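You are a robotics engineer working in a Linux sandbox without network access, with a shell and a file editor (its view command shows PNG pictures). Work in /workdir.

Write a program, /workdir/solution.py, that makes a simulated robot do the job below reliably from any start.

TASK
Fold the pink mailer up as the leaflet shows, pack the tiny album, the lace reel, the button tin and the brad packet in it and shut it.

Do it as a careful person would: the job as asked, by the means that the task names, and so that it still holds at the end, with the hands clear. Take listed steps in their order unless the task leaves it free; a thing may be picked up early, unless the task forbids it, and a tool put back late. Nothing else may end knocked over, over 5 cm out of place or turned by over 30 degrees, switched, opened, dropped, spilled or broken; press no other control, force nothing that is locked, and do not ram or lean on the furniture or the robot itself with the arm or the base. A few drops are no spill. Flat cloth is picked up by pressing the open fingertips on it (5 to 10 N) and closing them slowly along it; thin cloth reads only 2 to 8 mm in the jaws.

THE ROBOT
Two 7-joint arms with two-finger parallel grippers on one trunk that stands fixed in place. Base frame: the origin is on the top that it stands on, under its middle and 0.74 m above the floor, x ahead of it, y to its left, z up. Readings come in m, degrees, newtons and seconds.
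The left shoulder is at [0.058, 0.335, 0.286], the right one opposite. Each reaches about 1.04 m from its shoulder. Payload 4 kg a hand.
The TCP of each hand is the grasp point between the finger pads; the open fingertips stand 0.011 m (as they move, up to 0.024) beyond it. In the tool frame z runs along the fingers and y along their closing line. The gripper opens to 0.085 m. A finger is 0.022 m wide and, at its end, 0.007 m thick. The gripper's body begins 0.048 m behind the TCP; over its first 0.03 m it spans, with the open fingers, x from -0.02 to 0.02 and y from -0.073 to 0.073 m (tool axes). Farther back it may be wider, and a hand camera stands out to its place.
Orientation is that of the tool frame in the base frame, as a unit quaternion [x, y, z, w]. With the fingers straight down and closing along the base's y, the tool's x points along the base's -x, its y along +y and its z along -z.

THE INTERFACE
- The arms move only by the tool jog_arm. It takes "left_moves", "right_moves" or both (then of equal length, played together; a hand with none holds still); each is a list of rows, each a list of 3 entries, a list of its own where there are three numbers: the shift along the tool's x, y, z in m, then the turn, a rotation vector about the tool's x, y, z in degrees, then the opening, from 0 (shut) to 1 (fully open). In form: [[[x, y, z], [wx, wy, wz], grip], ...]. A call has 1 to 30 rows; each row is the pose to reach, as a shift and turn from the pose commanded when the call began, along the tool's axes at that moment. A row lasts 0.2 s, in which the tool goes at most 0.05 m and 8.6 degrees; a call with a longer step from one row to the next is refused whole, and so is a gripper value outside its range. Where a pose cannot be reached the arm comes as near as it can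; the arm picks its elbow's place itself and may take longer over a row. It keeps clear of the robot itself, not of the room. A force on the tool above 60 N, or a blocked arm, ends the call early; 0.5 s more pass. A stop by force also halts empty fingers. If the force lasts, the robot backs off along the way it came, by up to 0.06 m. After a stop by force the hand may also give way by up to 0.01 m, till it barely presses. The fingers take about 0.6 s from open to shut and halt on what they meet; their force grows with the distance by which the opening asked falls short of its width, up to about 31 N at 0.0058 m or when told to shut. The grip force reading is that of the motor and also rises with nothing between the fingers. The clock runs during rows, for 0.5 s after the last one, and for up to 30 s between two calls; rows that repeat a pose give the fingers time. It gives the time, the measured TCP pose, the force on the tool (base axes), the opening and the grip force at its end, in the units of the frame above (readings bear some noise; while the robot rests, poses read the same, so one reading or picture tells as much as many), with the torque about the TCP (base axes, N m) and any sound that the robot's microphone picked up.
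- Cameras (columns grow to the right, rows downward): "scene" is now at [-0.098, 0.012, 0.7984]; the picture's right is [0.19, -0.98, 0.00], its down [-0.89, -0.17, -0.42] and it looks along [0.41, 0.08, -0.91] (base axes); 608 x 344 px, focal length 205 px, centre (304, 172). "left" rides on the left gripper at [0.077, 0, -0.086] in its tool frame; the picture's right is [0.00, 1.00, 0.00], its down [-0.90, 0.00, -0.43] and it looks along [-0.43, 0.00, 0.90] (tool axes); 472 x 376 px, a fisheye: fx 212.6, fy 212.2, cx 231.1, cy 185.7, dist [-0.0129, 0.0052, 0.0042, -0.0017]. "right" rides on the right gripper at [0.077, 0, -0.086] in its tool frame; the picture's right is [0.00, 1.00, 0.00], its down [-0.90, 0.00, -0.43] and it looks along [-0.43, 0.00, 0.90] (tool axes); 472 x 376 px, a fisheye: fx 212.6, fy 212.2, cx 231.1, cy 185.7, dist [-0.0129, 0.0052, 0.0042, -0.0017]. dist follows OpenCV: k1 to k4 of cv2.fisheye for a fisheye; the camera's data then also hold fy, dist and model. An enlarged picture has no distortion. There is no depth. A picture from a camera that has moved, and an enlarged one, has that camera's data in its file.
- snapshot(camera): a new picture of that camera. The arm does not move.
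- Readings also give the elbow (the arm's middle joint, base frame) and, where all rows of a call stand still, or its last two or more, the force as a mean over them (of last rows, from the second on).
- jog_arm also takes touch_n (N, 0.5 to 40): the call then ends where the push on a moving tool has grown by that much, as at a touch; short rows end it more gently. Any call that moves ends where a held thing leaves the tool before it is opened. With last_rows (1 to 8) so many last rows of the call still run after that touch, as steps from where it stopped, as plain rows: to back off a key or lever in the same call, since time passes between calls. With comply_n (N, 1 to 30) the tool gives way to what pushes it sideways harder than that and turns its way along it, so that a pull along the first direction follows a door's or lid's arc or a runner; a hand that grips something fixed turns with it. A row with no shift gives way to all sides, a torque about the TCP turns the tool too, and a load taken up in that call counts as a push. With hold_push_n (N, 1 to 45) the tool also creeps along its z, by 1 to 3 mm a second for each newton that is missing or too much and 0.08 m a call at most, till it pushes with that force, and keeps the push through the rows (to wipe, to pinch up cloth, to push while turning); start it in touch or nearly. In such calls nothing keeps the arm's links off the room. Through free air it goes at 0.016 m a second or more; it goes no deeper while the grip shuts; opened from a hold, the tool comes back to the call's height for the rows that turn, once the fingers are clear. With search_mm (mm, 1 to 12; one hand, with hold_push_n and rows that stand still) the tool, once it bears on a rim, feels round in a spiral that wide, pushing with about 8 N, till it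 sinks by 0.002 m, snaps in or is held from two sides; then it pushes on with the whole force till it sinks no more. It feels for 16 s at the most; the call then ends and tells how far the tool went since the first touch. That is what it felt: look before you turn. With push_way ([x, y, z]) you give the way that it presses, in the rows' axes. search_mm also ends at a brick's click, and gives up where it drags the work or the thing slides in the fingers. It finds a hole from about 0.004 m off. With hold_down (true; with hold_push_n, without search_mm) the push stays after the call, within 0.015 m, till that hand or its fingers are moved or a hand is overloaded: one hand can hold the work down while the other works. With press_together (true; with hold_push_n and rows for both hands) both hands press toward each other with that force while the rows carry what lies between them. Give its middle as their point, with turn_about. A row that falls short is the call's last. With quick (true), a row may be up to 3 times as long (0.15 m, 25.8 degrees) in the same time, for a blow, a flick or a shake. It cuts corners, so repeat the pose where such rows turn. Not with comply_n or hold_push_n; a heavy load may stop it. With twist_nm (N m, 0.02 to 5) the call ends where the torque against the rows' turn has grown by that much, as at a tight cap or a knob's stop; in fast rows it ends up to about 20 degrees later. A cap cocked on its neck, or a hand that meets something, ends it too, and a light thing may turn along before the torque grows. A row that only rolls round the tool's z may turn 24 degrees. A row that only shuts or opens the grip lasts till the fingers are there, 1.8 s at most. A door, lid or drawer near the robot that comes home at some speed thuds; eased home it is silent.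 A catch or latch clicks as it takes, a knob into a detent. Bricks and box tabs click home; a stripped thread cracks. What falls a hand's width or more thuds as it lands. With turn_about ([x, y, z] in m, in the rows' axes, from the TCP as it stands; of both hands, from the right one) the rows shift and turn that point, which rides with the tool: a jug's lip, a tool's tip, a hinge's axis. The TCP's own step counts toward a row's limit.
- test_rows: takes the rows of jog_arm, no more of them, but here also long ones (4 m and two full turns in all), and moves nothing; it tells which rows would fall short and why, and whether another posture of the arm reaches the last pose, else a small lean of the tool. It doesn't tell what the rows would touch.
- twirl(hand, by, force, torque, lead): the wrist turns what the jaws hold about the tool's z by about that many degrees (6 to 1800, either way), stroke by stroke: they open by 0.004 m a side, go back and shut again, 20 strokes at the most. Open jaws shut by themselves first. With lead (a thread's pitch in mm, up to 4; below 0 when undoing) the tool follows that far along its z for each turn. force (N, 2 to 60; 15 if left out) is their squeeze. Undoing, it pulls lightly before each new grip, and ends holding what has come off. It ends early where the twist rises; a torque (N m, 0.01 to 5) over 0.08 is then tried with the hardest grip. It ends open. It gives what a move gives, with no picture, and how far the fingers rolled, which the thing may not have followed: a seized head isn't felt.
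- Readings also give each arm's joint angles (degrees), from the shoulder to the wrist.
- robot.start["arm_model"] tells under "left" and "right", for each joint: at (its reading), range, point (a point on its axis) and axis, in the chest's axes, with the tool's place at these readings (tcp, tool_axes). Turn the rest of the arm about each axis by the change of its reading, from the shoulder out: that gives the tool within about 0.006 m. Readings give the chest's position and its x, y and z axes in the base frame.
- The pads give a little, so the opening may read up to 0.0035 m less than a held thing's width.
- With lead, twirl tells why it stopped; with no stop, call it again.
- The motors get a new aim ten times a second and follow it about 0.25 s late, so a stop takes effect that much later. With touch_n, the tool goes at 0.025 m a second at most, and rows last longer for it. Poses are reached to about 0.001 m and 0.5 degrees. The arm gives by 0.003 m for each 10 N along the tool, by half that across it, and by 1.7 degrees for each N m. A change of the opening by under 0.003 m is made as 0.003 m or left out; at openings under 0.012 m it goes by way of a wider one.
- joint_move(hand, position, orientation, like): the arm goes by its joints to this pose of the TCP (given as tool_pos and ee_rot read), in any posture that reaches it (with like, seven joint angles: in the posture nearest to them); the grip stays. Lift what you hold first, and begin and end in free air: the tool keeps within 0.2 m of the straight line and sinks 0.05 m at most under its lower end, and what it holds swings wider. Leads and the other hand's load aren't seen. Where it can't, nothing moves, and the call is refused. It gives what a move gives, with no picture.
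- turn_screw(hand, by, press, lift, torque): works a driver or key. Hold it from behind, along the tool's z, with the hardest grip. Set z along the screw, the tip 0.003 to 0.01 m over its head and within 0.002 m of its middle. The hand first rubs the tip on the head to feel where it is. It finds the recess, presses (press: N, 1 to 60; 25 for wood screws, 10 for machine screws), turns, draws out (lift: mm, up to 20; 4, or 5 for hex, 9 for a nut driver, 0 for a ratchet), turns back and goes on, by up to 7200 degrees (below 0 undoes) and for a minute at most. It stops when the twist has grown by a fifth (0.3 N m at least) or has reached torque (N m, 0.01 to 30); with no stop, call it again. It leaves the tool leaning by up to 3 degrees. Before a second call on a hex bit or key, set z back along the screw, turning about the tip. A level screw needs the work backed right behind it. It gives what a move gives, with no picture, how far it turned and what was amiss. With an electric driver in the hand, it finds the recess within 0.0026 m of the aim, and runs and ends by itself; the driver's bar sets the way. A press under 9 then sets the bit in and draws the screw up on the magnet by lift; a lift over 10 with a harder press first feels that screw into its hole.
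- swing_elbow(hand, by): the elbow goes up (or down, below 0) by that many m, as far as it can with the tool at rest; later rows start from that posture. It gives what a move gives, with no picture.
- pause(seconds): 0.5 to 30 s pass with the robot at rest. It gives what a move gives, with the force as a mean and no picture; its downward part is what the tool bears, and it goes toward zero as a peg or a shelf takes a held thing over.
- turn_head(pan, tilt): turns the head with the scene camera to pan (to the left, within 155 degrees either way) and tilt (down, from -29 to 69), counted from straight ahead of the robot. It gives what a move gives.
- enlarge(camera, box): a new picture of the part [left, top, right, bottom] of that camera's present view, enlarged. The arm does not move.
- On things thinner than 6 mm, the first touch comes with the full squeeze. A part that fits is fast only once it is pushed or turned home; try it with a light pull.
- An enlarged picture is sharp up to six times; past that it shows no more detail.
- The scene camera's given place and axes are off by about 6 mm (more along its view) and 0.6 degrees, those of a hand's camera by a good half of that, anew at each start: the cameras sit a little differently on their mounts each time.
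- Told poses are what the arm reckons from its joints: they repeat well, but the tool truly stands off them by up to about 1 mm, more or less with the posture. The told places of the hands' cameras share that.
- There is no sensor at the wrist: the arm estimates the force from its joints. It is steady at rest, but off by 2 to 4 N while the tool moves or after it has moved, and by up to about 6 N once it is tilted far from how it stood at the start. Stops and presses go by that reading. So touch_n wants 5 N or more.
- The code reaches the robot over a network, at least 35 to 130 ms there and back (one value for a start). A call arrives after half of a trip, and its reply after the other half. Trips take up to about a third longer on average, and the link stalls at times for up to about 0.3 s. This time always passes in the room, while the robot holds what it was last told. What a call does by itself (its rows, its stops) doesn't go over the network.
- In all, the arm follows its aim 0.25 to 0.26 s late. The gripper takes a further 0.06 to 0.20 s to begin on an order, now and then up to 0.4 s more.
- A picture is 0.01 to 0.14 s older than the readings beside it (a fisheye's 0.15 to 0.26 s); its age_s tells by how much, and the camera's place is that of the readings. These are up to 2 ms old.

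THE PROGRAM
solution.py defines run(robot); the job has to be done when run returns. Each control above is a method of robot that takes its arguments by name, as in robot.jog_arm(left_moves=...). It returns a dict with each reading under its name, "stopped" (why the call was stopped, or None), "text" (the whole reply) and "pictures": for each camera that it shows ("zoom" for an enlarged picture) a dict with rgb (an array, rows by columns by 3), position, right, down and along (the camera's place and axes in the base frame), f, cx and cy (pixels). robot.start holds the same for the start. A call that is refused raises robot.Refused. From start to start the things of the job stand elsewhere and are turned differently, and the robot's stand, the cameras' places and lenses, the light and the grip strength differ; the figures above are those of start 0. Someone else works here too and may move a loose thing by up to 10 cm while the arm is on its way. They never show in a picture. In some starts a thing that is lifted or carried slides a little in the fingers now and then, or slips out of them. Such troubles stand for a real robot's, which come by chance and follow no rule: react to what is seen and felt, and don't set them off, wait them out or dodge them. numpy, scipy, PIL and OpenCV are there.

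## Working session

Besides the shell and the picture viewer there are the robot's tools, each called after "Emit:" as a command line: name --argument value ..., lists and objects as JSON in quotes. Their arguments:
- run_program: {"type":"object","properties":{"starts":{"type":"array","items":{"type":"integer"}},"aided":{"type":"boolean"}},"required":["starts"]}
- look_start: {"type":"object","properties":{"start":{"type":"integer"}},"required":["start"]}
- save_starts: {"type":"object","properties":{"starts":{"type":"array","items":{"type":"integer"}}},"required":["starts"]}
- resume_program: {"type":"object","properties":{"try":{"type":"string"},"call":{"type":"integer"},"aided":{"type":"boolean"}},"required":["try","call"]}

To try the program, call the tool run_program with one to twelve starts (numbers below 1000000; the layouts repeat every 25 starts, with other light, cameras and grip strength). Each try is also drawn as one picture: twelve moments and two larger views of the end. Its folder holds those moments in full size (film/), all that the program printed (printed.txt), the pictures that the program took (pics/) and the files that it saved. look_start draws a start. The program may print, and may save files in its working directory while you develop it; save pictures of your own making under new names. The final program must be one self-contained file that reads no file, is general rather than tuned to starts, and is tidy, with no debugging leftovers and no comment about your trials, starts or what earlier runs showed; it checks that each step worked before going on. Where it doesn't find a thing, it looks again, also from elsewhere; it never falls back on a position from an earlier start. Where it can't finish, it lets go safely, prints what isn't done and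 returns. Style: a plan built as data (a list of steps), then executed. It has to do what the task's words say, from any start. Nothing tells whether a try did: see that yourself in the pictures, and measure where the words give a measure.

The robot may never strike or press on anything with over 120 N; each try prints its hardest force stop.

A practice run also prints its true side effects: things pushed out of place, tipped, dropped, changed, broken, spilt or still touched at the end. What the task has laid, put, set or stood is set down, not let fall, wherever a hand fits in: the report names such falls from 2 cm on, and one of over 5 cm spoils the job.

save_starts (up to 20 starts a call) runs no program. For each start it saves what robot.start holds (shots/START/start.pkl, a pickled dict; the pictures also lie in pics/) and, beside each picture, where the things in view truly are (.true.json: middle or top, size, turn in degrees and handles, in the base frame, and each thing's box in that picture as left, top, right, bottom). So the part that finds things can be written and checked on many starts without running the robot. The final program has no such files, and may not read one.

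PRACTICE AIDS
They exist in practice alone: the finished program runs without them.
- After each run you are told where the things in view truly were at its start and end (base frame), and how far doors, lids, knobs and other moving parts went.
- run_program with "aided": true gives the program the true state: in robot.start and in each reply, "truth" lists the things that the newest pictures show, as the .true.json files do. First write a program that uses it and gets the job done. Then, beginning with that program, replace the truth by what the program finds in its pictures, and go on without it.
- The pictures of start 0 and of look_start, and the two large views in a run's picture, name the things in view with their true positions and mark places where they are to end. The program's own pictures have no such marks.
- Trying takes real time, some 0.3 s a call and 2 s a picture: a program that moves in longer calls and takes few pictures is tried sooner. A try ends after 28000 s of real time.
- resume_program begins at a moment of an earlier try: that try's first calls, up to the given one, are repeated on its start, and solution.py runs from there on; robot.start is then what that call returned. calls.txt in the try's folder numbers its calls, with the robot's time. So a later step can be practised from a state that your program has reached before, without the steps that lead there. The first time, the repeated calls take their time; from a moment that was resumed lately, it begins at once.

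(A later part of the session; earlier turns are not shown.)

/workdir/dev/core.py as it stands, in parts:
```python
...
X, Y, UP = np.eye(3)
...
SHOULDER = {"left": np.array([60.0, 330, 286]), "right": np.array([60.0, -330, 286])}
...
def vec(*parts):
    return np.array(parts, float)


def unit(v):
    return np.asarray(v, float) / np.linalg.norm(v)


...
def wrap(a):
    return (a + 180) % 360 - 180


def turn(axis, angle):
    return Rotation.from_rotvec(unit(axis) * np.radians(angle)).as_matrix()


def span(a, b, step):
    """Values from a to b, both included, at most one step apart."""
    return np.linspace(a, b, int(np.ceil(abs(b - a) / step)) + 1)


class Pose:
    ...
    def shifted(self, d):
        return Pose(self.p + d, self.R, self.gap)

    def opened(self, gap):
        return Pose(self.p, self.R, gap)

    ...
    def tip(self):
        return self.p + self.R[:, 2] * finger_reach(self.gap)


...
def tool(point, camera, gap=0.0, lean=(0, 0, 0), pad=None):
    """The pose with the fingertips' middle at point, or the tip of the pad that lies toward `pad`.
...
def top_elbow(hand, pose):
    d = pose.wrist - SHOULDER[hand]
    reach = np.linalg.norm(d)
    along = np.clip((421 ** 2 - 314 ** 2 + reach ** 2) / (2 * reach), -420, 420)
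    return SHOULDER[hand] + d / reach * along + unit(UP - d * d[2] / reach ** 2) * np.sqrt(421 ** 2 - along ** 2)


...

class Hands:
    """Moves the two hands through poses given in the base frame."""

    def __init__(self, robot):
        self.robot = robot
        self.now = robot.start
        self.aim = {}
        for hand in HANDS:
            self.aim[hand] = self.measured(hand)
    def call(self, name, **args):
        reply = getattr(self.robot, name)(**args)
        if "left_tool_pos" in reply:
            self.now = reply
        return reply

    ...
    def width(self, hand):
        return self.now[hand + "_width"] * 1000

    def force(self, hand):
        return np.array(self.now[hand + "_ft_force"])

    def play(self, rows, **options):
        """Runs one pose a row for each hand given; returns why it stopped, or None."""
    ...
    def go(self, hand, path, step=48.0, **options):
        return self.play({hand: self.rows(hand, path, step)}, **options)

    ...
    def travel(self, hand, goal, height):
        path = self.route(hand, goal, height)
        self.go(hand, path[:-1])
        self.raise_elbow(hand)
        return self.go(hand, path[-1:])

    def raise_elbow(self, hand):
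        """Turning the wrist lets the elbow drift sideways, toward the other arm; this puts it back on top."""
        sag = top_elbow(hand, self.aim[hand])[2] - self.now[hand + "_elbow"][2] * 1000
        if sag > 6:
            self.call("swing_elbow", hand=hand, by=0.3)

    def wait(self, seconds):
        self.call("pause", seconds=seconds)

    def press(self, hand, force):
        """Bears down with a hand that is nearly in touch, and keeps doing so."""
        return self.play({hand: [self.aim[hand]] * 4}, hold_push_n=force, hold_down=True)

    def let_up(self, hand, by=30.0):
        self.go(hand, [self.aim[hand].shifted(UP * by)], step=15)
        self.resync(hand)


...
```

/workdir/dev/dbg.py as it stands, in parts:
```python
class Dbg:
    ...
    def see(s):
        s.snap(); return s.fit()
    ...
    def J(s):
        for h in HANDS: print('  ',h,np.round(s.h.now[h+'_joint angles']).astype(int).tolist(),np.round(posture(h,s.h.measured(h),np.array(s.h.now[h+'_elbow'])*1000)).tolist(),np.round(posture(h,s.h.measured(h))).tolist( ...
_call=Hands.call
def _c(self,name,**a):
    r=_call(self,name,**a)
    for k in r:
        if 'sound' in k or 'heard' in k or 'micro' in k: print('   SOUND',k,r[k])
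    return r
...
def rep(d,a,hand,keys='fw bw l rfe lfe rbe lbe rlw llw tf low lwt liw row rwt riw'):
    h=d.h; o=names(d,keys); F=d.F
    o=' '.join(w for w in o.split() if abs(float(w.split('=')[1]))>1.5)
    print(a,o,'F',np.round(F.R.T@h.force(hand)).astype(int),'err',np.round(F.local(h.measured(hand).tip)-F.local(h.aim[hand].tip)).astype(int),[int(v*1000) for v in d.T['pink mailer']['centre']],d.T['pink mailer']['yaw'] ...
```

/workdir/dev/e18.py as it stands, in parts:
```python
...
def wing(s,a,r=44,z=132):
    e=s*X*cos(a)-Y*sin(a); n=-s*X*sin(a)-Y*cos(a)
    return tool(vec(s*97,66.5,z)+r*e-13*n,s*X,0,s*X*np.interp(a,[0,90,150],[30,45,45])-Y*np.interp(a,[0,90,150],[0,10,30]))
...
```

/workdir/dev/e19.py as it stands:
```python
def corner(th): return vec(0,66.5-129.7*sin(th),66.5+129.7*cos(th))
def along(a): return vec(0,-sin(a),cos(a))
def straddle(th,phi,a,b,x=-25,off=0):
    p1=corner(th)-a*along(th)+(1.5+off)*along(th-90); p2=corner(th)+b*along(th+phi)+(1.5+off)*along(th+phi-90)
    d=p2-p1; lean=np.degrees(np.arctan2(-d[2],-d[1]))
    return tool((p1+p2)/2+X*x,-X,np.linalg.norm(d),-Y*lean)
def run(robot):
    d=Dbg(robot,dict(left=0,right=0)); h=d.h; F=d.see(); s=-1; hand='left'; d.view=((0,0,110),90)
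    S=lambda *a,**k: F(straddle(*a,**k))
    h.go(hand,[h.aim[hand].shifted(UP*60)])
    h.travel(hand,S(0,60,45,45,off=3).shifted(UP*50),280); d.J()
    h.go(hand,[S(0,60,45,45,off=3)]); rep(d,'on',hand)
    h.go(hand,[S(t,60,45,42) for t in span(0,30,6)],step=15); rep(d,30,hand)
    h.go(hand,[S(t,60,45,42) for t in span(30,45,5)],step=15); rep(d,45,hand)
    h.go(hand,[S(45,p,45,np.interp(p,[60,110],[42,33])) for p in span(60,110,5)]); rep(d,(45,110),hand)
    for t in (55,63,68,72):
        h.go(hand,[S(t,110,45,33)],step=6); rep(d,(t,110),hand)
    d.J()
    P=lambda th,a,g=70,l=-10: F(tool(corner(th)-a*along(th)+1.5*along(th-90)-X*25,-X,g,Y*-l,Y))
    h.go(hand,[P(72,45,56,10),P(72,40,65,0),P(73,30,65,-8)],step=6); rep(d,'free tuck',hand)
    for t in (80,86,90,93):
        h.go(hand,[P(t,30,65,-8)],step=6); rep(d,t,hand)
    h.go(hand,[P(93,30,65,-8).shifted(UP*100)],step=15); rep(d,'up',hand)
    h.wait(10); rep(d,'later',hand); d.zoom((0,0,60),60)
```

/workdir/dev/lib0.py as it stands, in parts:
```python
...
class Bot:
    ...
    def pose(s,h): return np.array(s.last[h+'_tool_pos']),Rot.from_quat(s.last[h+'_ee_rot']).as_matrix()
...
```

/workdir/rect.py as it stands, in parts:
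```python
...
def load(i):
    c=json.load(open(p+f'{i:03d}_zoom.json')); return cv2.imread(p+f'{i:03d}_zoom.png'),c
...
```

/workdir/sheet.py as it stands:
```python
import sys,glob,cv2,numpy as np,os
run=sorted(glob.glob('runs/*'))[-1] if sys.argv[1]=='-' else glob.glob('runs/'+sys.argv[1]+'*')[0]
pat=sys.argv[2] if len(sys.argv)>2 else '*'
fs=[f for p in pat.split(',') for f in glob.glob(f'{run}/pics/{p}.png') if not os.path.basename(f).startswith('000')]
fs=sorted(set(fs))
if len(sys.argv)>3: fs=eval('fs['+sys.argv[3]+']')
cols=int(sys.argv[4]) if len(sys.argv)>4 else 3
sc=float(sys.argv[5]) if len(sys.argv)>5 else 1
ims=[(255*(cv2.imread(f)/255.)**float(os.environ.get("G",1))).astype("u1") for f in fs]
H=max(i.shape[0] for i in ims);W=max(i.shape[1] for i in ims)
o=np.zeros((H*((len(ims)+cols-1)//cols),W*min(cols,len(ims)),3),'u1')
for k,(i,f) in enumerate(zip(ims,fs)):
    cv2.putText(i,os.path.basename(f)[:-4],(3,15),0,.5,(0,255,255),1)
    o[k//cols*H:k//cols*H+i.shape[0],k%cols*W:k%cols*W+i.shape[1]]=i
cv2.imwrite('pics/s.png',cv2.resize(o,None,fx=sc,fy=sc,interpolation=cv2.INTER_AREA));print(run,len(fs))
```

Emit:
resume_program --try "069_start13" --call 320 --aided true

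```text
start 13: the program ran to its end; ended at 494 s after 36 calls; force stops 4, the hardest at 68 N; side effects: swap box right roll is still touched; swap box flap is still touched; picture: runs/070_start13/film.png
truly, at the start (base frame, m): pink mailer middle [0.298, -0.162, 0.002], turned 100.0 degrees; tiny album middle [0.271, 0.174, 0.014], turned 132.0 degrees; pink mailer inside top [0.294, -0.163, 0.003], turned 100.0 degrees; lace reel middle [0.218, 0.24, 0.014], turned 129.0 degrees; button tin middle [0.349, 0.236, 0.014], turned 121.0 degrees; brad packet middle [0.298, 0.3, 0.013], turned 125.0 degrees; pink mailer right front ear middle [0.37, -0.012, 0.002], turned to -0.0 degrees (shut 90.0, open 0.0); pink mailer right outer wall middle [0.273, -0.024, 0.002], turned to 0.0 degrees (shut 90.0, open 0.0); pink mailer front wall middle [0.395, -0.144, 0.002], turned to 0.0 degrees (shut 90.0, open 0.0); pink mailer right wall top middle [0.266, 0.012, 0.002], turned to 0.0 degrees (shut 90.0, open 0.0); pink mailer right inner wall middle [0.26, 0.046, 0.002], turned to 0.0 degrees (shut 90.0, open 0.0); wooden goods platter middle [0.285, 0.236, 0.005], turned 129.0 degrees; pink mailer right back ear middle [0.178, -0.047, 0.002], turned to 0.0 degrees (shut 90.0, open 0.0); pink mailer back wall middle [0.201, -0.18, 0.002], turned to -0.0 degrees (shut 90.0, open 0.0); pink mailer left front ear middle [0.419, -0.277, 0.002], turned to -0.0 degrees (shut 90.0, open 0.0); pink mailer left outer wall middle [0.324, -0.301, 0.002], turned to 0.0 degrees (shut 90.0, open 0.0)
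truly, at the end (base frame, m): pink mailer middle [0.416, -0.009, 0.002], turned -81.0 degrees; tiny album middle [0.271, 0.174, 0.014], turned 132.0 degrees; lace reel middle [0.218, 0.24, 0.014], turned 129.0 degrees; button tin middle [0.349, 0.236, 0.014], turned 121.0 degrees; brad packet middle [0.298, 0.3, 0.013], turned 125.0 degrees; pink mailer tuck flap middle [0.413, -0.01, 0.172], turned to 104.4 degrees (shut 90.0, open 0.0); pink mailer right wall top middle [0.433, -0.113, 0.067], turned to 82.0 degrees (shut 90.0, open 0.0); pink mailer right inner wall middle [0.432, -0.109, 0.035], turned to 97.3 degrees (shut 90.0, open 0.0); pink mailer right outer wall middle [0.433, -0.117, 0.034], turned to 89.6 degrees (shut 90.0, open 0.0); pink mailer right lid wing middle [0.452, -0.103, 0.121], turned to 86.7 degrees (shut 90.0, open 0.0); pink mailer lid middle [0.459, -0.002, 0.128], turned to 18.9 degrees (shut 90.0, open 0.0); pink mailer left lid wing middle [0.42, 0.098, 0.121], turned to 69.3 degrees (shut 90.0, open 0.0); pink mailer front wall middle [0.351, -0.02, 0.034], turned to 90.5 degrees (shut 90.0, open 0.0); pink mailer left wall top middle [0.399, 0.094, 0.066], turned to 93.7 degrees (shut 90.0, open 0.0); pink mailer left inner wall middle [0.399, 0.091, 0.034], turned to 85.7 degrees (shut 90.0, open 0.0); pink mailer back wall middle [0.481, 0.001, 0.034], turned to 90.9 degrees (shut 90.0, open 0.0)
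truly, parts that move: pink mailer right front ear turns from 90 (shut) to 0 (open) degrees: -0 at the start, -0 to -0 on the way, -0 at the end; pink mailer right outer wall turns from 90 (shut) to 0 (open) degrees: 0 at the start, 0 to 90.4 on the way, 89.6 at the end; pink mailer front wall turns from 90 (shut) to 0 (open) degrees: 0 at the start, 0 to 90.7 on the way, 90.5 at the end; pink mailer right wall top turns from 90 (shut) to 0 (open) degrees: 0 at the start, 0 to 83.6 on the way, 82 at the end; pink mailer right inner wall turns from 90 (shut) to 0 (open) degrees: 0 at the start, 0 to 99.5 on the way, 97.3 at the end; pink mailer right back ear turns from 90 (shut) to 0 (open) degrees: 0 at the start, 0 to 0 on the way, 0 at the end; pink mailer back wall turns from 90 (shut) to 0 (open) degrees: -0 at the start, -0 to 90.9 on the way, 90.9 at the end; pink mailer left front ear turns from 90 (shut) to 0 (open) degrees: -0 at the start, -0 to 89.6 on the way, 89.6 at the end
[424, -9, 2] -87.0
(45, 110) fw=91 liw=84 llw=74 lwt=96 l=25 riw=97 rlw=87 row=90 rwt=84 tf=110 F [-11   3  18] err [-6  6 13] [423, -9, 2] -86.0
(55, 110) bw=90 fw=91 llw=73 lwt=96 l=26 riw=97 rlw=87 row=90 rwt=84 tf=120 F [-16  16  40] err [-7 14 26] [417, -7, 2] -83.0
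   SHORT ['row 3 (row 3: the arm would meet the other arm; short by 0.007 m and 3.0 degrees)']
   STOP stopped in row 3 (left hand): the force on the tool passed its limit at 60 N (the readings
(63, 110) fw=91 liw=86 llw=73 lwt=95 l=23 riw=97 rlw=87 row=90 rwt=82 tf=115 F [ 0 -3  7] err [ 0 -1  5] [418, -7, 2] -82.0
   SHORT ['row 5 (row 5: the arm would meet the other arm; short by 0.006 m and 1.0 degrees)']
(68, 110) fw=90 liw=85 llw=72 lwt=96 l=25 riw=97 rlw=87 row=90 rwt=82 tf=101 F [-4  3 32] err [ 0 -2  5] [418, -7, 2] -82.0
   SHORT ['row 1 (row 1: the arm would meet the other arm; short by 0.006 m and 1.0 degrees)']
(72, 110) fw=90 liw=85 llw=72 lwt=96 l=25 riw=97 rlw=87 row=90 rwt=82 tf=100 F [-4  3 32] err [ 0 -2  5] [418, -7, 2] -82.0
   left [6, 69, -97, 110, -94, -98, -28] [424.0, 99.0, -152.0] [424.0, 34.0, 164.0]
   right [76, 71, 100, 123, -76, 94, -41] [374.0, 93.0, -42.0] [374.0, 29.0, -100.0]
   SHORT ['row 1 (row 1: the arm would meet the other arm; short by 0.006 m and 1.0 degrees)']
free tuck fw=90 liw=85 llw=72 lwt=96 l=25 riw=97 rlw=87 row=90 rwt=82 tf=100 F [-4  3 31] err [ 0 -1  2] [418, -7, 2] -82.0
   STOP stopped in row 3 (left hand): the held thing left the tool; the commanded pose is now the 
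80 fw=90 liw=86 llw=71 lwt=95 l=22 riw=97 rlw=87 row=90 rwt=82 tf=90 F [ 0 -3  6] err [0 0 1] [419, -8, 2] -83.0
   STOP stopped in row 8 (left hand): the force on the tool passed its limit at 68 N (the readings
86 fw=90 liw=86 llw=70 lwt=94 l=22 riw=97 rlw=87 row=90 rwt=82 tf=85 F [ 0 -3  7] err [0 0 2] [417, -8, 2] -81.0
   STOP stopped in row 8 (left hand): the force on the tool passed its limit at 65 N (the readings
90 fw=90 liw=86 llw=70 lwt=94 l=23 riw=97 rlw=87 row=90 rwt=82 tf=83 F [-1 -1  8] err [0 0 2] [417, -8, 2] -80.0
   STOP stopped in row 7 (left hand): the force on the tool passed its limit at 66 N (the readings
93 fw=90 lfe=90 llw=69 lwt=95 l=24 riw=97 rlw=87 row=90 rwt=82 tf=84 F [ 0 -2  8] err [0 0 2] [415, -9, 2] -80.0
up fw=90 lfe=90 llw=69 lwt=94 l=20 riw=97 rlw=87 row=90 rwt=82 tf=97 F [ 1 -1  0] err [-1  1 -1] [415, -9, 2] -80.0
later fw=90 lfe=90 llw=69 lwt=94 l=19 riw=97 rlw=87 row=90 rwt=82 tf=104 F [ 0 -1  0] err [-1  1 -1] [416, -9, 2] -81.0
```

```bash
cd /workdir; cat dev/kin.py | head -80; python3 - <<'EOF'
import pickle,numpy as np
s=pickle.load(open('shots/0/start.pkl','rb'))
import pprint; pprint.pprint(s['arm_model'],width=200)
print([k for k in s])
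EOF
```

```text
class Chain:
    def __init__(s,m,chest):
        s.at=np.radians(m['at']); s.lo,s.hi=np.radians(m['range']).T
        s.pt=np.array(m['point'])+chest; s.ax=np.array([unit(a) for a in m['axis']])
        s.tcp=np.array(m['tcp'])+chest
        u,_,v=np.linalg.svd(np.array(m['tool_axes']).T); s.R0=u@v
        s.K=[np.array([[0,-a[2],a[1]],[a[2],0,-a[0]],[-a[1],a[0],0]]) for a in s.ax]
        s.K2=[k@k for k in s.K]
    def fk(s,q):
        R=np.eye(3);t=np.zeros(3);P=np.empty((7,3));A=np.empty((7,3));d=q-s.at
        for i in range(7):
            P[i]=R@s.pt[i]+t;A[i]=R@s.ax[i]
            R=R@(np.eye(3)+np.sin(d[i])*s.K[i]+(1-np.cos(d[i]))*s.K2[i]); t=P[i]-R@s.pt[i]
        return R@s.tcp+t,R@s.R0,P,A
    def ik(s,p,R,q,iters=60,pull=0.3):
        q=q.copy(); wt=np.array([.3,.6,.6,.3,.5,1.,.4]); mid=np.radians([0,30,0,90,0,60,0])
        for it in range(iters):
            t,Q,P,A=s.fk(q)
            e=np.r_[p-t,Rot.from_matrix(R@Q.T).as_rotvec()*.3]
            J=np.vstack([np.cross(A,t-P).T,A.T*.3]); Ji=J.T@np.linalg.inv(J@J.T+1e-4*np.eye(6))
            dq=Ji@e
            if it<iters-8: dq+=(np.eye(7)-Ji@J)@(pull*wt*(mid-q))
            q=np.clip(q+dq/max(1,np.abs(dq).max()/.4),s.lo+.03,s.hi-.03)
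        t,Q,P,A=s.fk(q)
        return q,np.linalg.norm(np.r_[p-t,Rot.from_matrix(R@Q.T).as_rotvec()*.3]),float(wt@(q-mid)**2)
    def best(s,p,R):
        az=np.arctan2(p[1]-s.pt[0][1],p[0]-s.pt[0][0])*s.ax[0][2]
        c=[s.ik(p,R,np.array([az,.5,0,1.6,0,1.,j])) for j in(-2,0,2)]
        return min(c,key=lambda r:r[2]+1e3*r[1])
def fly(b,h,pose):
    if not hasattr(b,'ch'): b.ch={k:Chain(AM[k],np.array([0,0,.2858])) for k in AM}
    q,e,c=b.ch[h].best(pose[0],pose[1])
    r=b.note(b.r.joint_move(hand=h,position=pose[0].tolist(),orientation=Rot.from_matrix(pose[1]).as_quat().tolist(),like=np.degrees(q).tolist()))
    b.sync(h); print('fly',h,np.round(np.degrees(q)).tolist(),round(e,4),r[h+'_joint angles'],r['stopped'])
AM={'left': {'at': [-39.75, 26.39, -69.67, 86.86, 24.82, 83.86, 149.42], 'range': [[-175.0, 175.0], [-126.0, 126.0], [-175.0, 175.0], [2.0, 145.0], [-175.0, 175.0], [-117.0, 117.0], [-175.0, 175.0]], 'point': [[0.06, 0.33, -0.1283], [0.0566, 0.3341, 0.0], [0.1244, 0.3988, 0.1885], [0.1936, 0.4535, 0.3796], [0.3694, 0.343, 0.3604], [0.46, 0.2893, 0.3492], [0.4602, 0.289, 0.1818]], 'axis': [[0.0, 0.0, -1.0], [-0.6394, 0.7688, 0.0], [0.3418, 0.2842, 0.8958], [0.4237, 0.8042, -0.4168], [0.8563, -0.5056, -0.1051], [0.5085, 0.8611, 0.0006], [0.002, -0.0005, -1.0]], 'slides': [False, False, False, False, False, False, False], 'tcp': [0.4605, 0.289, 0.0397], 'tool_axes': [[-1.0, -0.0004, -0.002], [-0.0004, 1.0, -0.0005], [0.002, -0.0005, -1.0]]}, 'right': {'at': [40.92, 17.01, -3.15, 82.16, 0.96, 80.82, 135.85], 'range': [[-175.0, 175.0], [-126.0, 126.0], [-175.0, 175.0], [2.0, 145.0], [-175.0, 175.0], [-117.0, 117.0], [-175.0, 175.0]], 'point': [[0.06, -0.33, -0.1283], [0.0635, -0.3341, 0.0], [0.1142, -0.2986, 0.2012], [0.1563, -0.2536, 0.4025], [0.2997, -0.1059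, 0.3694], [0.3747, -0.033, 0.3526], [0.3747, -0.0329, 0.1852]], 'axis': [[0.0, 0.0, 1.0], [-0.655, 0.7556, 0.0], [-0.2211, -0.1917, -0.9562], [-0.6937, 0.7201, 0.0161], [-0.7093, -0.6868, 0.159], [-0.6957, 0.7183, -0.0004], [-0.0007, -0.0001, 1.0]], 'slides': [False, False, False, False, False, False, False], 'tcp': [0.3748, -0.0329, 0.0431], 'tool_axes': [[-1.0, 0.0012, -0.0007], [0.0012, 1.0, 0.0001], [0.0007, 0.0001, -1.0]]}}
{'left': {'at': [-27.15, 20.55, -42.25, 99.53, 15.0, 65.71, 160.5],
          'axis': [[0.0, 0.0, -1.0], [-0.4563, 0.8899, 0.0], [0.3124, 0.1602, 0.9364], [0.2225, 0.9459, -0.236], [0.8591, -0.3047, -0.4113], [0.3342, 0.9425, -0.0001], [-0.0001, -0.0001, -1.0]],
          'point': [[0.06, 0.33, -0.1283], [0.0575, 0.3348, 0.0], [0.1204, 0.3742, 0.197], [0.1847, 0.4018, 0.3955], [0.3623, 0.3323, 0.3113], [0.4532, 0.2998, 0.2677], [0.4532, 0.2997, 0.1003]],
          'range': [[-175.0, 175.0], [-126.0, 126.0], [-175.0, 175.0], [2.0, 145.0], [-175.0, 175.0], [-117.0, 117.0], [-175.0, 175.0]],
          'slides': [False, False, False, False, False, False, False],
          'tcp': [0.4532, 0.2996, -0.0418],
          'tool_axes': [[-1.0, 0.0005, 0.0001], [0.0005, 1.0, -0.0001], [-0.0001, -0.0001, -1.0]]},
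 'right': {'at': [10.86, 24.49, -30.31, 84.34, 12.54, 74.55, 137.76],
           'axis': [[0.0, 0.0, 1.0], [-0.1884, 0.9821, 0.0], [-0.4071, -0.0781, -0.9101], [-0.6138, 0.7613, 0.2092], [-0.7133, -0.6483, 0.2664], [-0.6726, 0.74, -0.0001], [-0.0001, 0.0, 1.0]],
           'point': [[0.06, -0.33, -0.1283],
                     [0.061, -0.3353, 0.0],
                     [0.1479, -0.3251, 0.1915],
                     [0.2296, -0.3038, 0.3843],
                     [0.3743, -0.1639, 0.3301],
                     [0.4498, -0.0951, 0.3019],
                     [0.4497, -0.0949, 0.1344]],
           'range': [[-175.0, 175.0], [-126.0, 126.0], [-175.0, 175.0], [2.0, 145.0], [-175.0, 175.0], [-117.0, 117.0], [-175.0, 175.0]],
           'slides': [False, False, False, False, False, False, False],
           'tcp': [0.4497, -0.0949, -0.0076],
           'tool_axes': [[-1.0, -0.0004, -0.0001], [-0.0004, 1.0, 0.0], [0.0001, 0.0, -1.0]]}}
['stopped', 'text', 'time_s', 'left_tool_pos', 'left_ee_rot', 'left_ft_force', 'left_torque', 'left_width', 'left_gripper_force', 'left_joint angles', 'left_elbow', 'right_tool_pos', 'right_ee_rot', 'right_ft_force', 'right_torque', 'right_width', 'right_gripper_force', 'right_joint angles', 'right_elbow', 'chest position', 'chest axes', 'head pan, tilt', 'pictures', 'arm_model']
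```

```bash
cd /workdir; cat > /tmp/k.py <<'EOF'
import pickle,numpy as np
from scipy.spatial.transform import Rotation as Ro
for k in (0,13,7):
  s=pickle.load(open(f'shots/{k}/start.pkl','rb'))
  print(s['chest position'], s['chest axes'])
  for h,m in (('left',1),('right',-1)):
    q=np.array(s[h+'_joint angles']); a=q*[-m,1,m,1,m,1,m]
    R=np.eye(3); p=np.array([60,330*m,286.]); L=[0,0,421,0,314,0,309.5]; P=[]
    for i in range(7):
        R=R@Ro.from_euler('zy'[i%2],a[i],degrees=True).as_matrix(); p=p+R[:,2]*L[i]; P.append(p)
        if i==2: R3=R
        if i==0: R1=R
    T=Ro.from_quat(s[h+'_ee_rot']).as_matrix()
    print(h,np.round(np.degrees(Ro.from_matrix(R.T@T).as_rotvec()),1), np.round(p-np.array(s[h+'_tool_pos'])*1000), np.round(P[2]-np.array(s[h+'_elbow'])*1000),
      np.round(np.linalg.lstsq(np.c_[R1[:,1],R3[:,1]],np.array(s[h+'_tool_pos'])*1000-p,rcond=None)[0],1))
EOF
python3 /tmp/k.py
```

```text
[0.0001, -0.0, 0.2859] [[1.0, -0.0002, 0.0], [0.0002, 1.0, 0.0], [0.0, 0.0, 1.0]]
left [  0.  -0. 180.] [ 8.  2. -3.] [ 7. -5. -1.] [ 11.5 -13.1]
right [ 1.000e-01 -1.000e-01 -1.799e+02] [ 6.  2. -2.] [ 2.  7. -1.] [-11.8  12.7]
[-0.0001, 0.0001, 0.2857] [[1.0, -0.0002, 0.0], [0.0002, 1.0, 0.0], [0.0, 0.0, 1.0]]
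left [-1.0e-01  0.0e+00 -1.8e+02] [13.  2. -5.] [10. -3. -2.] [ 10.9 -12.9]
right [-1.000e-01 -1.000e-01  1.799e+02] [ 2. -1.  0.] [-3.  5.  1.] [-2.6  4.7]
[0.0001, -0.0, 0.2856] [[1.0, -0.0002, 0.0], [0.0002, 1.0, 0.0], [0.0, 0.0, 1.0]]
left [1.0e-01 1.0e-01 1.8e+02] [ 4. -0. -3.] [ 1. -6. -1.] [ 10.5 -12.5]
right [-1.0e-01 -1.0e-01  1.8e+02] [ -2. -14.  -6.] [-7. -9. -3.] [-12.2  13.5]
```

```bash
cd /workdir; python3 - <<'EOF'
c=open('dev/core.py').read()
c=c.replace('''class Hands:''','''MIRROR = {"left": np.array([-1, 1, 1, 1, 1, 1, 1]), "right": np.array([1, 1, -1, 1, -1, 1, -1])}
LIMIT = vec(175, 126, 175, 145, 175, 117, 175)


def zyz(R, flip=False):
    a, b, c = np.degrees([np.arctan2(R[1, 2], R[0, 2]), np.arccos(np.clip(R[2, 2], -1, 1)), np.arctan2(R[2, 1], -R[2, 0])])
    return wrap(vec(a + 180, -b, c + 180) if flip else vec(a, b, c))


def joints_for(hand, pose, swivel=0.0, flip=False):
    """Joint angles that reach a pose, with the elbow swung this far from the top."""
    line = pose.wrist - SHOULDER[hand]
    swing = turn(line, swivel)
    upper = swing @ unit(top_elbow(hand, pose) - SHOULDER[hand])
    fore = unit(line - 421 * upper)
    hinge = unit(np.cross(upper, fore))
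    shoulder = np.column_stack([np.cross(hinge, upper), hinge, upper])
    first = min(zyz(shoulder), zyz(shoulder, True), key=lambda a: abs(a[2]))
    forearm = np.column_stack([np.cross(hinge, fore), hinge, fore])
    return np.r_[first, np.degrees(np.arccos(upper @ fore)), zyz(forearm.T @ pose.R * [-1, -1, 1], flip)] * MIRROR[hand]


class Hands:''')
c=c.replace('''    def raise_elbow(self''','''    def fly(self, hand, goal, height, swivel=0):
        self.go(hand, [self.aim[hand].shifted(UP * max(0, height - self.aim[hand].tip[2])).opened(goal.gap)])
        over = goal.shifted(UP * max(0, height - goal.tip[2]))
        q = min((joints_for(hand, over, swivel, f) for f in (False, True)), key=lambda q: max(abs(q[4]), abs(q[6])))
        self.call("joint_move", hand=hand, position=(over.p / 1000).tolist(),
                  orientation=Rotation.from_matrix(over.R).as_quat().tolist(), like=q.tolist())
        print("   fly", hand, q.round(), np.round(self.now[hand + "_joint angles"]), self.now["stopped"])
        self.aim[hand] = over
        self.go(hand, [goal])

    def raise_elbow(self''')
open('dev/core.py','w').write(c)
d=open('dev/dbg.py').read()
d=d.replace('''    r=_call(self,name,**a)
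''','''    before={k:v for k,v in self.now.items() if k!='pictures'}
    r=_call(self,name,**a)
    if name in ('jog_arm','joint_move','swing_elbow'):
        import pickle
        with open('moves.pkl','ab') as f: pickle.dump((name,a,before,{k:v for k,v in r.items() if k!='pictures'}),f)
''')
open('dev/dbg.py','w').write(d)
e=open('dev/e18.py').read(); e=e[:e.index('def run')]
f=open('dev/e19.py').read(); f=f[f.index('def straddle'):]
f=f.replace('''    h.go(hand,[h.aim[hand].shifted(UP*60)])
    h.travel(hand,S(0,60,45,45,off=3).shifted(UP*50),280); d.J()
''','''    h.let_up('right'); h.fly('right',F(tool((114,-45,70),X,0,X*8)),200); h.press('right',35); F=d.see()
    h.fly(hand,F(wing(s,60,r=100)),132)
    h.go(hand,[F(wing(s,a)) for a in span(60,176,12)]); rep(d,176,hand); h.wait(4); d.J()
    h.go(hand,[F(wing(s,a)) for a in span(176,60,12)]+[F(wing(s,60,90))]); rep(d,'free',hand)
    h.fly(hand,S(0,60,45,45,off=3).shifted(UP*50),300); F=d.see()
''')
open('dev/e19.py','w').write(e+f)
EOF
cat dev/core.py dev/dbg.py dev/e19.py > solution.py
```

```text
(no output)
```

Emit:
resume_program --try "069_start13" --call 320 --aided true

```text
start 13: the program crashed; ended at 480 s after 17 calls; force stops 0; side effects: swap box right roll is still touched; picture: runs/071_start13/film.png
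truly, at the start (base frame, m): pink mailer middle [0.298, -0.162, 0.002], turned 100.0 degrees; tiny album middle [0.271, 0.174, 0.014], turned 132.0 degrees; pink mailer inside top [0.294, -0.163, 0.003], turned 100.0 degrees; lace reel middle [0.218, 0.24, 0.014], turned 129.0 degrees; button tin middle [0.349, 0.236, 0.014], turned 121.0 degrees; brad packet middle [0.298, 0.3, 0.013], turned 125.0 degrees; pink mailer right front ear middle [0.37, -0.012, 0.002], turned to -0.0 degrees (shut 90.0, open 0.0); pink mailer right outer wall middle [0.273, -0.024, 0.002], turned to 0.0 degrees (shut 90.0, open 0.0); pink mailer front wall middle [0.395, -0.144, 0.002], turned to 0.0 degrees (shut 90.0, open 0.0); pink mailer right wall top middle [0.266, 0.012, 0.002], turned to 0.0 degrees (shut 90.0, open 0.0); pink mailer right inner wall middle [0.26, 0.046, 0.002], turned to 0.0 degrees (shut 90.0, open 0.0); wooden goods platter middle [0.285, 0.236, 0.005], turned 129.0 degrees; pink mailer right back ear middle [0.178, -0.047, 0.002], turned to 0.0 degrees (shut 90.0, open 0.0); pink mailer back wall middle [0.201, -0.18, 0.002], turned to -0.0 degrees (shut 90.0, open 0.0); pink mailer left front ear middle [0.419, -0.277, 0.002], turned to -0.0 degrees (shut 90.0, open 0.0); pink mailer left outer wall middle [0.324, -0.301, 0.002], turned to 0.0 degrees (shut 90.0, open 0.0)
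truly, at the end (base frame, m): pink mailer middle [0.43, -0.011, 0.002], turned -90.0 degrees; tiny album middle [0.271, 0.174, 0.014], turned 132.0 degrees; pink mailer inside top [0.434, -0.011, 0.003], turned -90.0 degrees; lace reel middle [0.218, 0.24, 0.014], turned 129.0 degrees; button tin middle [0.349, 0.236, 0.014], turned 121.0 degrees; brad packet middle [0.298, 0.3, 0.013], turned 125.0 degrees; pink mailer right wall top middle [0.43, -0.115, 0.067], turned to 82.9 degrees (shut 90.0, open 0.0); pink mailer right outer wall middle [0.43, -0.119, 0.034], turned to 90.4 degrees (shut 90.0, open 0.0); pink mailer right inner wall middle [0.43, -0.112, 0.035], turned to 97.3 degrees (shut 90.0, open 0.0); pink mailer right lid wing middle [0.474, -0.109, 0.134], turned to 86.8 degrees (shut 90.0, open 0.0); pink mailer front wall middle [0.363, -0.011, 0.034], turned to 90.5 degrees (shut 90.0, open 0.0); pink mailer lid middle [0.499, -0.01, 0.131], turned to -1.3 degrees (shut 90.0, open 0.0); pink mailer back wall middle [0.496, -0.01, 0.034], turned to 89.6 degrees (shut 90.0, open 0.0); pink mailer tuck flap middle [0.475, -0.01, 0.21], turned to 63.0 degrees (shut 90.0, open 0.0); pink mailer left lid wing middle [0.474, 0.086, 0.134], turned to 92.1 degrees (shut 90.0, open 0.0); pink mailer left wall top middle [0.43, 0.095, 0.067], turned to 89.2 degrees (shut 90.0, open 0.0)
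truly, parts that move: pink mailer right front ear turns from 90 (shut) to 0 (open) degrees: -0 at the start, -0 to -0 on the way, -0 at the end; pink mailer right outer wall turns from 90 (shut) to 0 (open) degrees: 0 at the start, 0 to 90.4 on the way, 90.4 at the end; pink mailer front wall turns from 90 (shut) to 0 (open) degrees: 0 at the start, 0 to 90.6 on the way, 90.5 at the end; pink mailer right wall top turns from 90 (shut) to 0 (open) degrees: 0 at the start, 0 to 82.9 on the way, 82.9 at the end; pink mailer right inner wall turns from 90 (shut) to 0 (open) degrees: 0 at the start, 0 to 97.4 on the way, 97.3 at the end; pink mailer right back ear turns from 90 (shut) to 0 (open) degrees: 0 at the start, 0 to 0 on the way, 0 at the end; pink mailer back wall turns from 90 (shut) to 0 (open) degrees: -0 at the start, -0 to 89.6 on the way, 89.6 at the end; pink mailer left front ear turns from 90 (shut) to 0 (open) degrees: -0 at the start, -0 to -0 on the way, -0 at the end
   fly right [  26.   13.   -0.  109.   -9.   55. -110.] [  26.   13.    0.  109.   -9.   55. -110.] None
   fly left [ -5.  25.   0. 128. -66.  45. -29.] [ -6.  25.   0. 128. -66.  46. -28.] None
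176 liw=90 llw=160 low=90 lwt=89 l=-4 riw=97 rlw=87 row=90 rwt=83 tf=63 F [ 0 -3  2] err [0 0 0] [429, -11, 2] -90.0
   left [10, 33, -4, 138, -134, 46, 28] [278.0, 45.0, -29.0] [278.0, 48.0, -26.0]
   right [24, 27, -2, 120, -14, 30, -102] [377.0, 29.0, -104.0] [377.0, 30.0, -101.0]
free fw=91 liw=90 llw=92 low=90 lwt=89 riw=97 rlw=87 row=90 rwt=83 F [1 0 1] err [0 0 1] [430, -11, 2] -90.0
Traceback (most recent call last):
  File "solution.py", line 341, in run
    h.fly(hand,S(0,60,45,45,off=3).shifted(UP*50),300); F=d.see()
    ~~~~~^^^^^^^^^^^^^^^^^^^^^^^^^^^^^^^^^^^^^^^^^^^^^
  File "solution.py", line 222, in fly
    self.call("joint_move", hand=hand, position=(over.p / 1000).tolist(),
    ~~~~~~~~~^^^^^^^^^^^^^^^^^^^^^^^^^^^^^^^^^^^^^^^^^^^^^^^^^^^^^^^^^^^^
  File "solution.py", line 302, in _c
    r=_call(self,name,**a)
  File "solution.py", line 144, in call
    reply = getattr(self.robot, name)(**args)
Refused: it found no way there; nothing moved
```

```bash
cd /workdir; tail -2 runs/071_start13/calls.txt; python3 - <<'EOF'
f=open('dev/e19.py').read()
a=f.index("    h.let_up('right')"); b=f.index("    h.go(hand,[S(t,60,45,42) for t in span(30,45,5)]")
f=f[:a]+'''    P=lambda th,a,g=70,l=-10: F(tool(corner(th)-a*along(th)+1.5*along(th-90)-X*25,-X,g,Y*-l,Y))
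    h.fly(hand,P(-6,25,85,-25),290)
    h.go(hand,[P(t,25,85,-25) for t in span(-6,32,6)],step=15); rep(d,32,hand)
    h.go(hand,[S(32,63,45,45)],step=8); rep(d,'on',hand)
'''+f[b:].replace("S(t,60,45,42) for t in span(30,45,5)","S(t,63,45,42) for t in span(32,45,5)").replace("span(60,110,5)","span(63,110,5)")
open('dev/e19.py','w').write(f)
EOF
cat dev/core.py dev/dbg.py dev/e19.py > solution.py
```

```text
335 478.6 s enlarge
336 480.1 s jog_arm
```

Emit:
resume_program --try "071_start13" --call 336 --aided true

```text
start 13: the program ran to its end; ended at 526 s after 35 calls; force stops 6, the hardest at 69 N; side effects: swap box lid is still touched; swap box flap is still touched; picture: runs/072_start13/film.png
truly, at the start (base frame, m): pink mailer middle [0.298, -0.162, 0.002], turned 100.0 degrees; tiny album middle [0.271, 0.174, 0.014], turned 132.0 degrees; pink mailer inside top [0.294, -0.163, 0.003], turned 100.0 degrees; lace reel middle [0.218, 0.24, 0.014], turned 129.0 degrees; button tin middle [0.349, 0.236, 0.014], turned 121.0 degrees; brad packet middle [0.298, 0.3, 0.013], turned 125.0 degrees; pink mailer right front ear middle [0.37, -0.012, 0.002], turned to -0.0 degrees (shut 90.0, open 0.0); pink mailer right outer wall middle [0.273, -0.024, 0.002], turned to 0.0 degrees (shut 90.0, open 0.0); pink mailer front wall middle [0.395, -0.144, 0.002], turned to 0.0 degrees (shut 90.0, open 0.0); pink mailer right wall top middle [0.266, 0.012, 0.002], turned to 0.0 degrees (shut 90.0, open 0.0); pink mailer right inner wall middle [0.26, 0.046, 0.002], turned to 0.0 degrees (shut 90.0, open 0.0); wooden goods platter middle [0.285, 0.236, 0.005], turned 129.0 degrees; pink mailer right back ear middle [0.178, -0.047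, 0.002], turned to 0.0 degrees (shut 90.0, open 0.0); pink mailer back wall middle [0.201, -0.18, 0.002], turned to -0.0 degrees (shut 90.0, open 0.0); pink mailer left front ear middle [0.419, -0.277, 0.002], turned to -0.0 degrees (shut 90.0, open 0.0); pink mailer left outer wall middle [0.324, -0.301, 0.002], turned to 0.0 degrees (shut 90.0, open 0.0)
truly, at the end (base frame, m): pink mailer middle [0.32, 0.013, 0.022], turned -84.0 degrees; tiny album middle [0.271, 0.174, 0.014], turned 132.0 degrees; pink mailer inside top [0.324, 0.013, 0.024], turned -84.0 degrees; lace reel middle [0.218, 0.24, 0.014], turned 129.0 degrees; button tin middle [0.349, 0.236, 0.014], turned 121.0 degrees; brad packet middle [0.298, 0.3, 0.013], turned 125.0 degrees; pink mailer tuck flap middle [0.369, -0.014, 0.203], turned to 109.6 degrees (shut 90.0, open 0.0); pink mailer right lid wing middle [0.379, -0.101, 0.133], turned to 86.8 degrees (shut 90.0, open 0.0); pink mailer lid middle [0.393, -0.001, 0.148], turned to -0.7 degrees (shut 90.0, open 0.0); pink mailer right wall top middle [0.335, -0.101, 0.069], turned to 83.1 degrees (shut 90.0, open 0.0); pink mailer left lid wing middle [0.358, 0.09, 0.167], turned to 92.0 degrees (shut 90.0, open 0.0); pink mailer right outer wall middle [0.333, -0.099, 0.036], turned to 89.6 degrees (shut 90.0, open 0.0); pink mailer right inner wall middle [0.332, -0.092, 0.038], turned to 96.2 degrees (shut 90.0, open 0.0); pink mailer back wall middle [0.387, 0.015, 0.052], turned to 90.4 degrees (shut 90.0, open 0.0); pink mailer left wall top middle [0.312, 0.105, 0.105], turned to 87.7 degrees (shut 90.0, open 0.0); pink mailer left inner wall middle [0.311, 0.107, 0.073], turned to 91.7 degrees (shut 90.0, open 0.0)
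truly, parts that move: pink mailer right front ear turns from 90 (shut) to 0 (open) degrees: -0 at the start, -0 to -0 on the way, -0 at the end; pink mailer right outer wall turns from 90 (shut) to 0 (open) degrees: 0 at the start, 0 to 90.4 on the way, 89.6 at the end; pink mailer front wall turns from 90 (shut) to 0 (open) degrees: 0 at the start, 0 to 90.6 on the way, 90.5 at the end; pink mailer right wall top turns from 90 (shut) to 0 (open) degrees: 0 at the start, 0 to 83.6 on the way, 83.1 at the end; pink mailer right inner wall turns from 90 (shut) to 0 (open) degrees: 0 at the start, 0 to 97.4 on the way, 96.2 at the end; pink mailer right back ear turns from 90 (shut) to 0 (open) degrees: 0 at the start, 0 to 0 on the way, 0 at the end; pink mailer back wall turns from 90 (shut) to 0 (open) degrees: -0 at the start, -0 to 91.2 on the way, 90.4 at the end; pink mailer left front ear turns from 90 (shut) to 0 (open) degrees: -0 at the start, -0 to -0 on the way, -0 at the end
 llw=92 lwt=89 l=18 riw=97 rlw=87 row=90 rwt=83 tf=57 F [-8  1 24] err [-2  7 17] [426, -8, 2] -88.0
45 bw=91 fw=90 llw=92 lwt=89 l=22 riw=97 rlw=87 row=90 rwt=84 tf=59 F [-5 19 31] err [-1 18 25] [426, -8, 2] -88.0
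(45, 110) bw=91 fw=90 llw=92 lwt=89 l=21 riw=97 rlw=87 row=90 rwt=84 tf=61 F [-5 12 23] err [-2 12 25] [426, -8, 2] -88.0
   STOP stopped in row 3 (left hand): the held thing left the tool; the commanded pose is now the 
(55, 110) bw=91 fw=90 llw=92 lwt=89 l=16 riw=97 rlw=87 row=90 rwt=84 tf=60 F [ 0 11  7] err [ 0 -1  6] [424, -7, 2] -87.0
   STOP stopped in row 9 (left hand): the force on the tool passed its limit at 60 N (the readings
(63, 110) bw=91 fw=90 llw=92 lwt=89 l=17 riw=96 rlw=87 row=90 rwt=84 tf=65 F [-2  6 16] err [ 0 -1  4] [412, -8, 2] -86.0
(68, 110) fw=90 liw=91 llw=92 lwt=89 l=40 riw=96 rlw=87 row=90 rwt=84 tf=61 F [-3 -4 35] err [ 4 -8 19] [413, -8, 2] -87.0
(72, 110) fw=90 liw=91 llw=92 lwt=89 l=47 riw=96 rlw=88 row=90 rwt=84 tf=61 F [-1 -4 34] err [ 4 -8 20] [413, -8, 2] -87.0
   left [88, 32, 38, 122, 14, 15, -162] [373.0, 16.0, 166.0] [373.0, 28.0, -155.0]
   right [24, 25, -3, 126, -15, 20, -101] [347.0, 20.0, -104.0] [347.0, 20.0, -97.0]
   STOP stopped in row 6 (left hand): the force on the tool passed its limit at 60 N (the readings
free tuck fw=90 liw=91 llw=92 lwt=88 l=31 riw=96 rlw=87 row=90 rwt=83 tf=67 F [ 0  1 14] err [ 0 -1  5] [404, -11, 2] -88.0
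   STOP stopped in row 7 (left hand): the force on the tool passed its limit at 64 N (the readings
80 bw=91 fw=90 llw=92 lwt=88 l=27 riw=96 rlw=88 row=90 rwt=83 tf=68 F [-1  3 15] err [0 0 4] [395, -13, 2] -88.0
   STOP stopped in row 9 (left hand): the force on the tool passed its limit at 65 N (the readings
86 bw=91 fw=90 llw=92 lwt=88 l=25 riw=96 rlw=91 row=90 rwt=83 tf=74 F [-3  2 17] err [0 0 3] [389, -16, 2] -88.0
   STOP stopped in row 10 (left hand): the force on the tool passed its limit at 66 N (the reading
90 bw=91 fw=90 llw=92 lwt=88 l=22 riw=96 rlw=94 row=90 rwt=83 tf=91 F [-4 -1 10] err [0 0 3] [377, -16, 2] -88.0
   STOP stopped in row 9 (left hand): the force on the tool passed its limit at 69 N (the readings
93 bw=90 fw=90 llw=92 lwt=88 l=21 riw=96 rlw=95 row=90 rwt=83 tf=93 F [-3  0 16] err [0 0 3] [375, -17, 2] -88.0
up bw=91 liw=92 llw=92 lwt=88 riw=96 rlw=87 row=90 rwt=83 tf=109 F [ 4  2 -5] err [  1  -2 -11] [321, 12, 22] -84.0
later bw=90 liw=92 llw=92 lwt=88 riw=96 rlw=87 row=90 rwt=83 tf=110 F [ 2  1 -3] err [  0  -2 -10] [320, 13, 22] -84.0
```

```bash
cd /workdir; head -4 runs/072_start13/printed.txt; sed -n '337,346p' runs/072_start13/calls.txt | tr '\n' ';'; ls runs/072_start13/pics | grep png | tail -18 | tr '\n' ' '; python3 sheet.py 072 '*zoom' -16:-12 2 0.9
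```

```text
   fly left [  30.   49.    0.   38.  -14.  114. -124.] [  30.   49.    1.   38.  -14.  115. -123.] None
32 bw=91 fw=90 llw=92 lwt=89 l=20 riw=97 rlw=87 row=90 rwt=83 tf=52 F [-2 13  9] err [-3 10  6] [427, -8, 2] -88.0
on bw=91 fw=90 llw=92 lwt=89 l=18 riw=97 rlw=87 row=90 rwt=83 tf=57 F [-8  1 24] err [-2  7 17] [426, -8, 2] -88.0
45 bw=91 fw=90 llw=92 lwt=89 l=22 riw=97 rlw=87 row=90 rwt=84 tf=59 F [-5 19 31] err [-1 18 25] [426, -8, 2] -88.0
337 480.2 s snapshot;338 481.5 s jog_arm;339 485.5 s joint_move;340 486.7 s jog_arm;341 488.9 s jog_arm;342 489.0 s enlarge;343 490.3 s jog_arm;344 490.4 s enlarge;345 491.7 s jog_arm;346 491.8 s enlarge;394_scene.png 399_zoom.png 401_zoom.png 403_zoom.png 405_zoom.png 407_zoom.png 409_zoom.png 411_zoom.png 413_zoom.png 415_zoom.png 418_zoom.png 420_zoom.png 422_zoom.png 424_zoom.png 426_zoom.png 428_zoom.png 429_zoom.png runs/072_start13 4
```

View /workdir/pics/s.png

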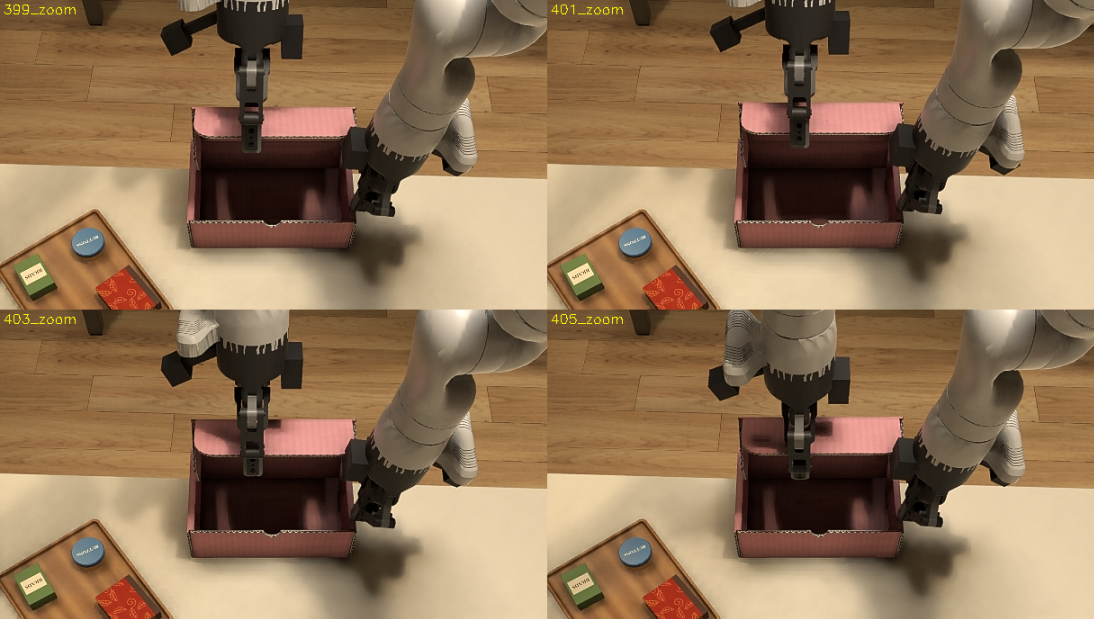

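```bash
cd /workdir; python3 - <<'EOF'
f=open('dev/e19.py').read()
f=f.replace("x=-25,off","x=25,off").replace("-X*25,-X","+X*25,-X")
f=f.replace("    h.fly(hand,P(-6,25,85,-25),290)\n","""    h.let_up('right'); F=d.see()
    h.fly('right',F(tool((106,0,70),Y,35,X*55,-X)),130)
    h.play({'right':[h.aim['right']]*4},hold_push_n=25,hold_down=True,push_way=(h.aim['right'].R.T@-UP).tolist()); F=d.see(); rep(d,('held',h.width('right')),'right')
    h.fly(hand,P(-6,25,85,-20),290)
""").replace("P(t,25,85,-25)","P(t,25,85,-20)")
f=f.replace("        h.go(hand,[S(t,110,45,33)],step=6); rep(d,(t,110),hand)","        if h.go(hand,[S(t,110,45,33)],step=6) or h.force(hand)@h.force(hand)>900: rep(d,'jam',hand); return\n        rep(d,(t,110),hand)")
f=f.replace("rep(d,32,hand)","rep(d,32,hand)\n    if h.force(hand)@h.force(hand)>100: return")
open('dev/e19.py','w').write(f)
EOF
cat dev/core.py dev/dbg.py dev/e19.py > solution.py
```

```text
(no output)
```

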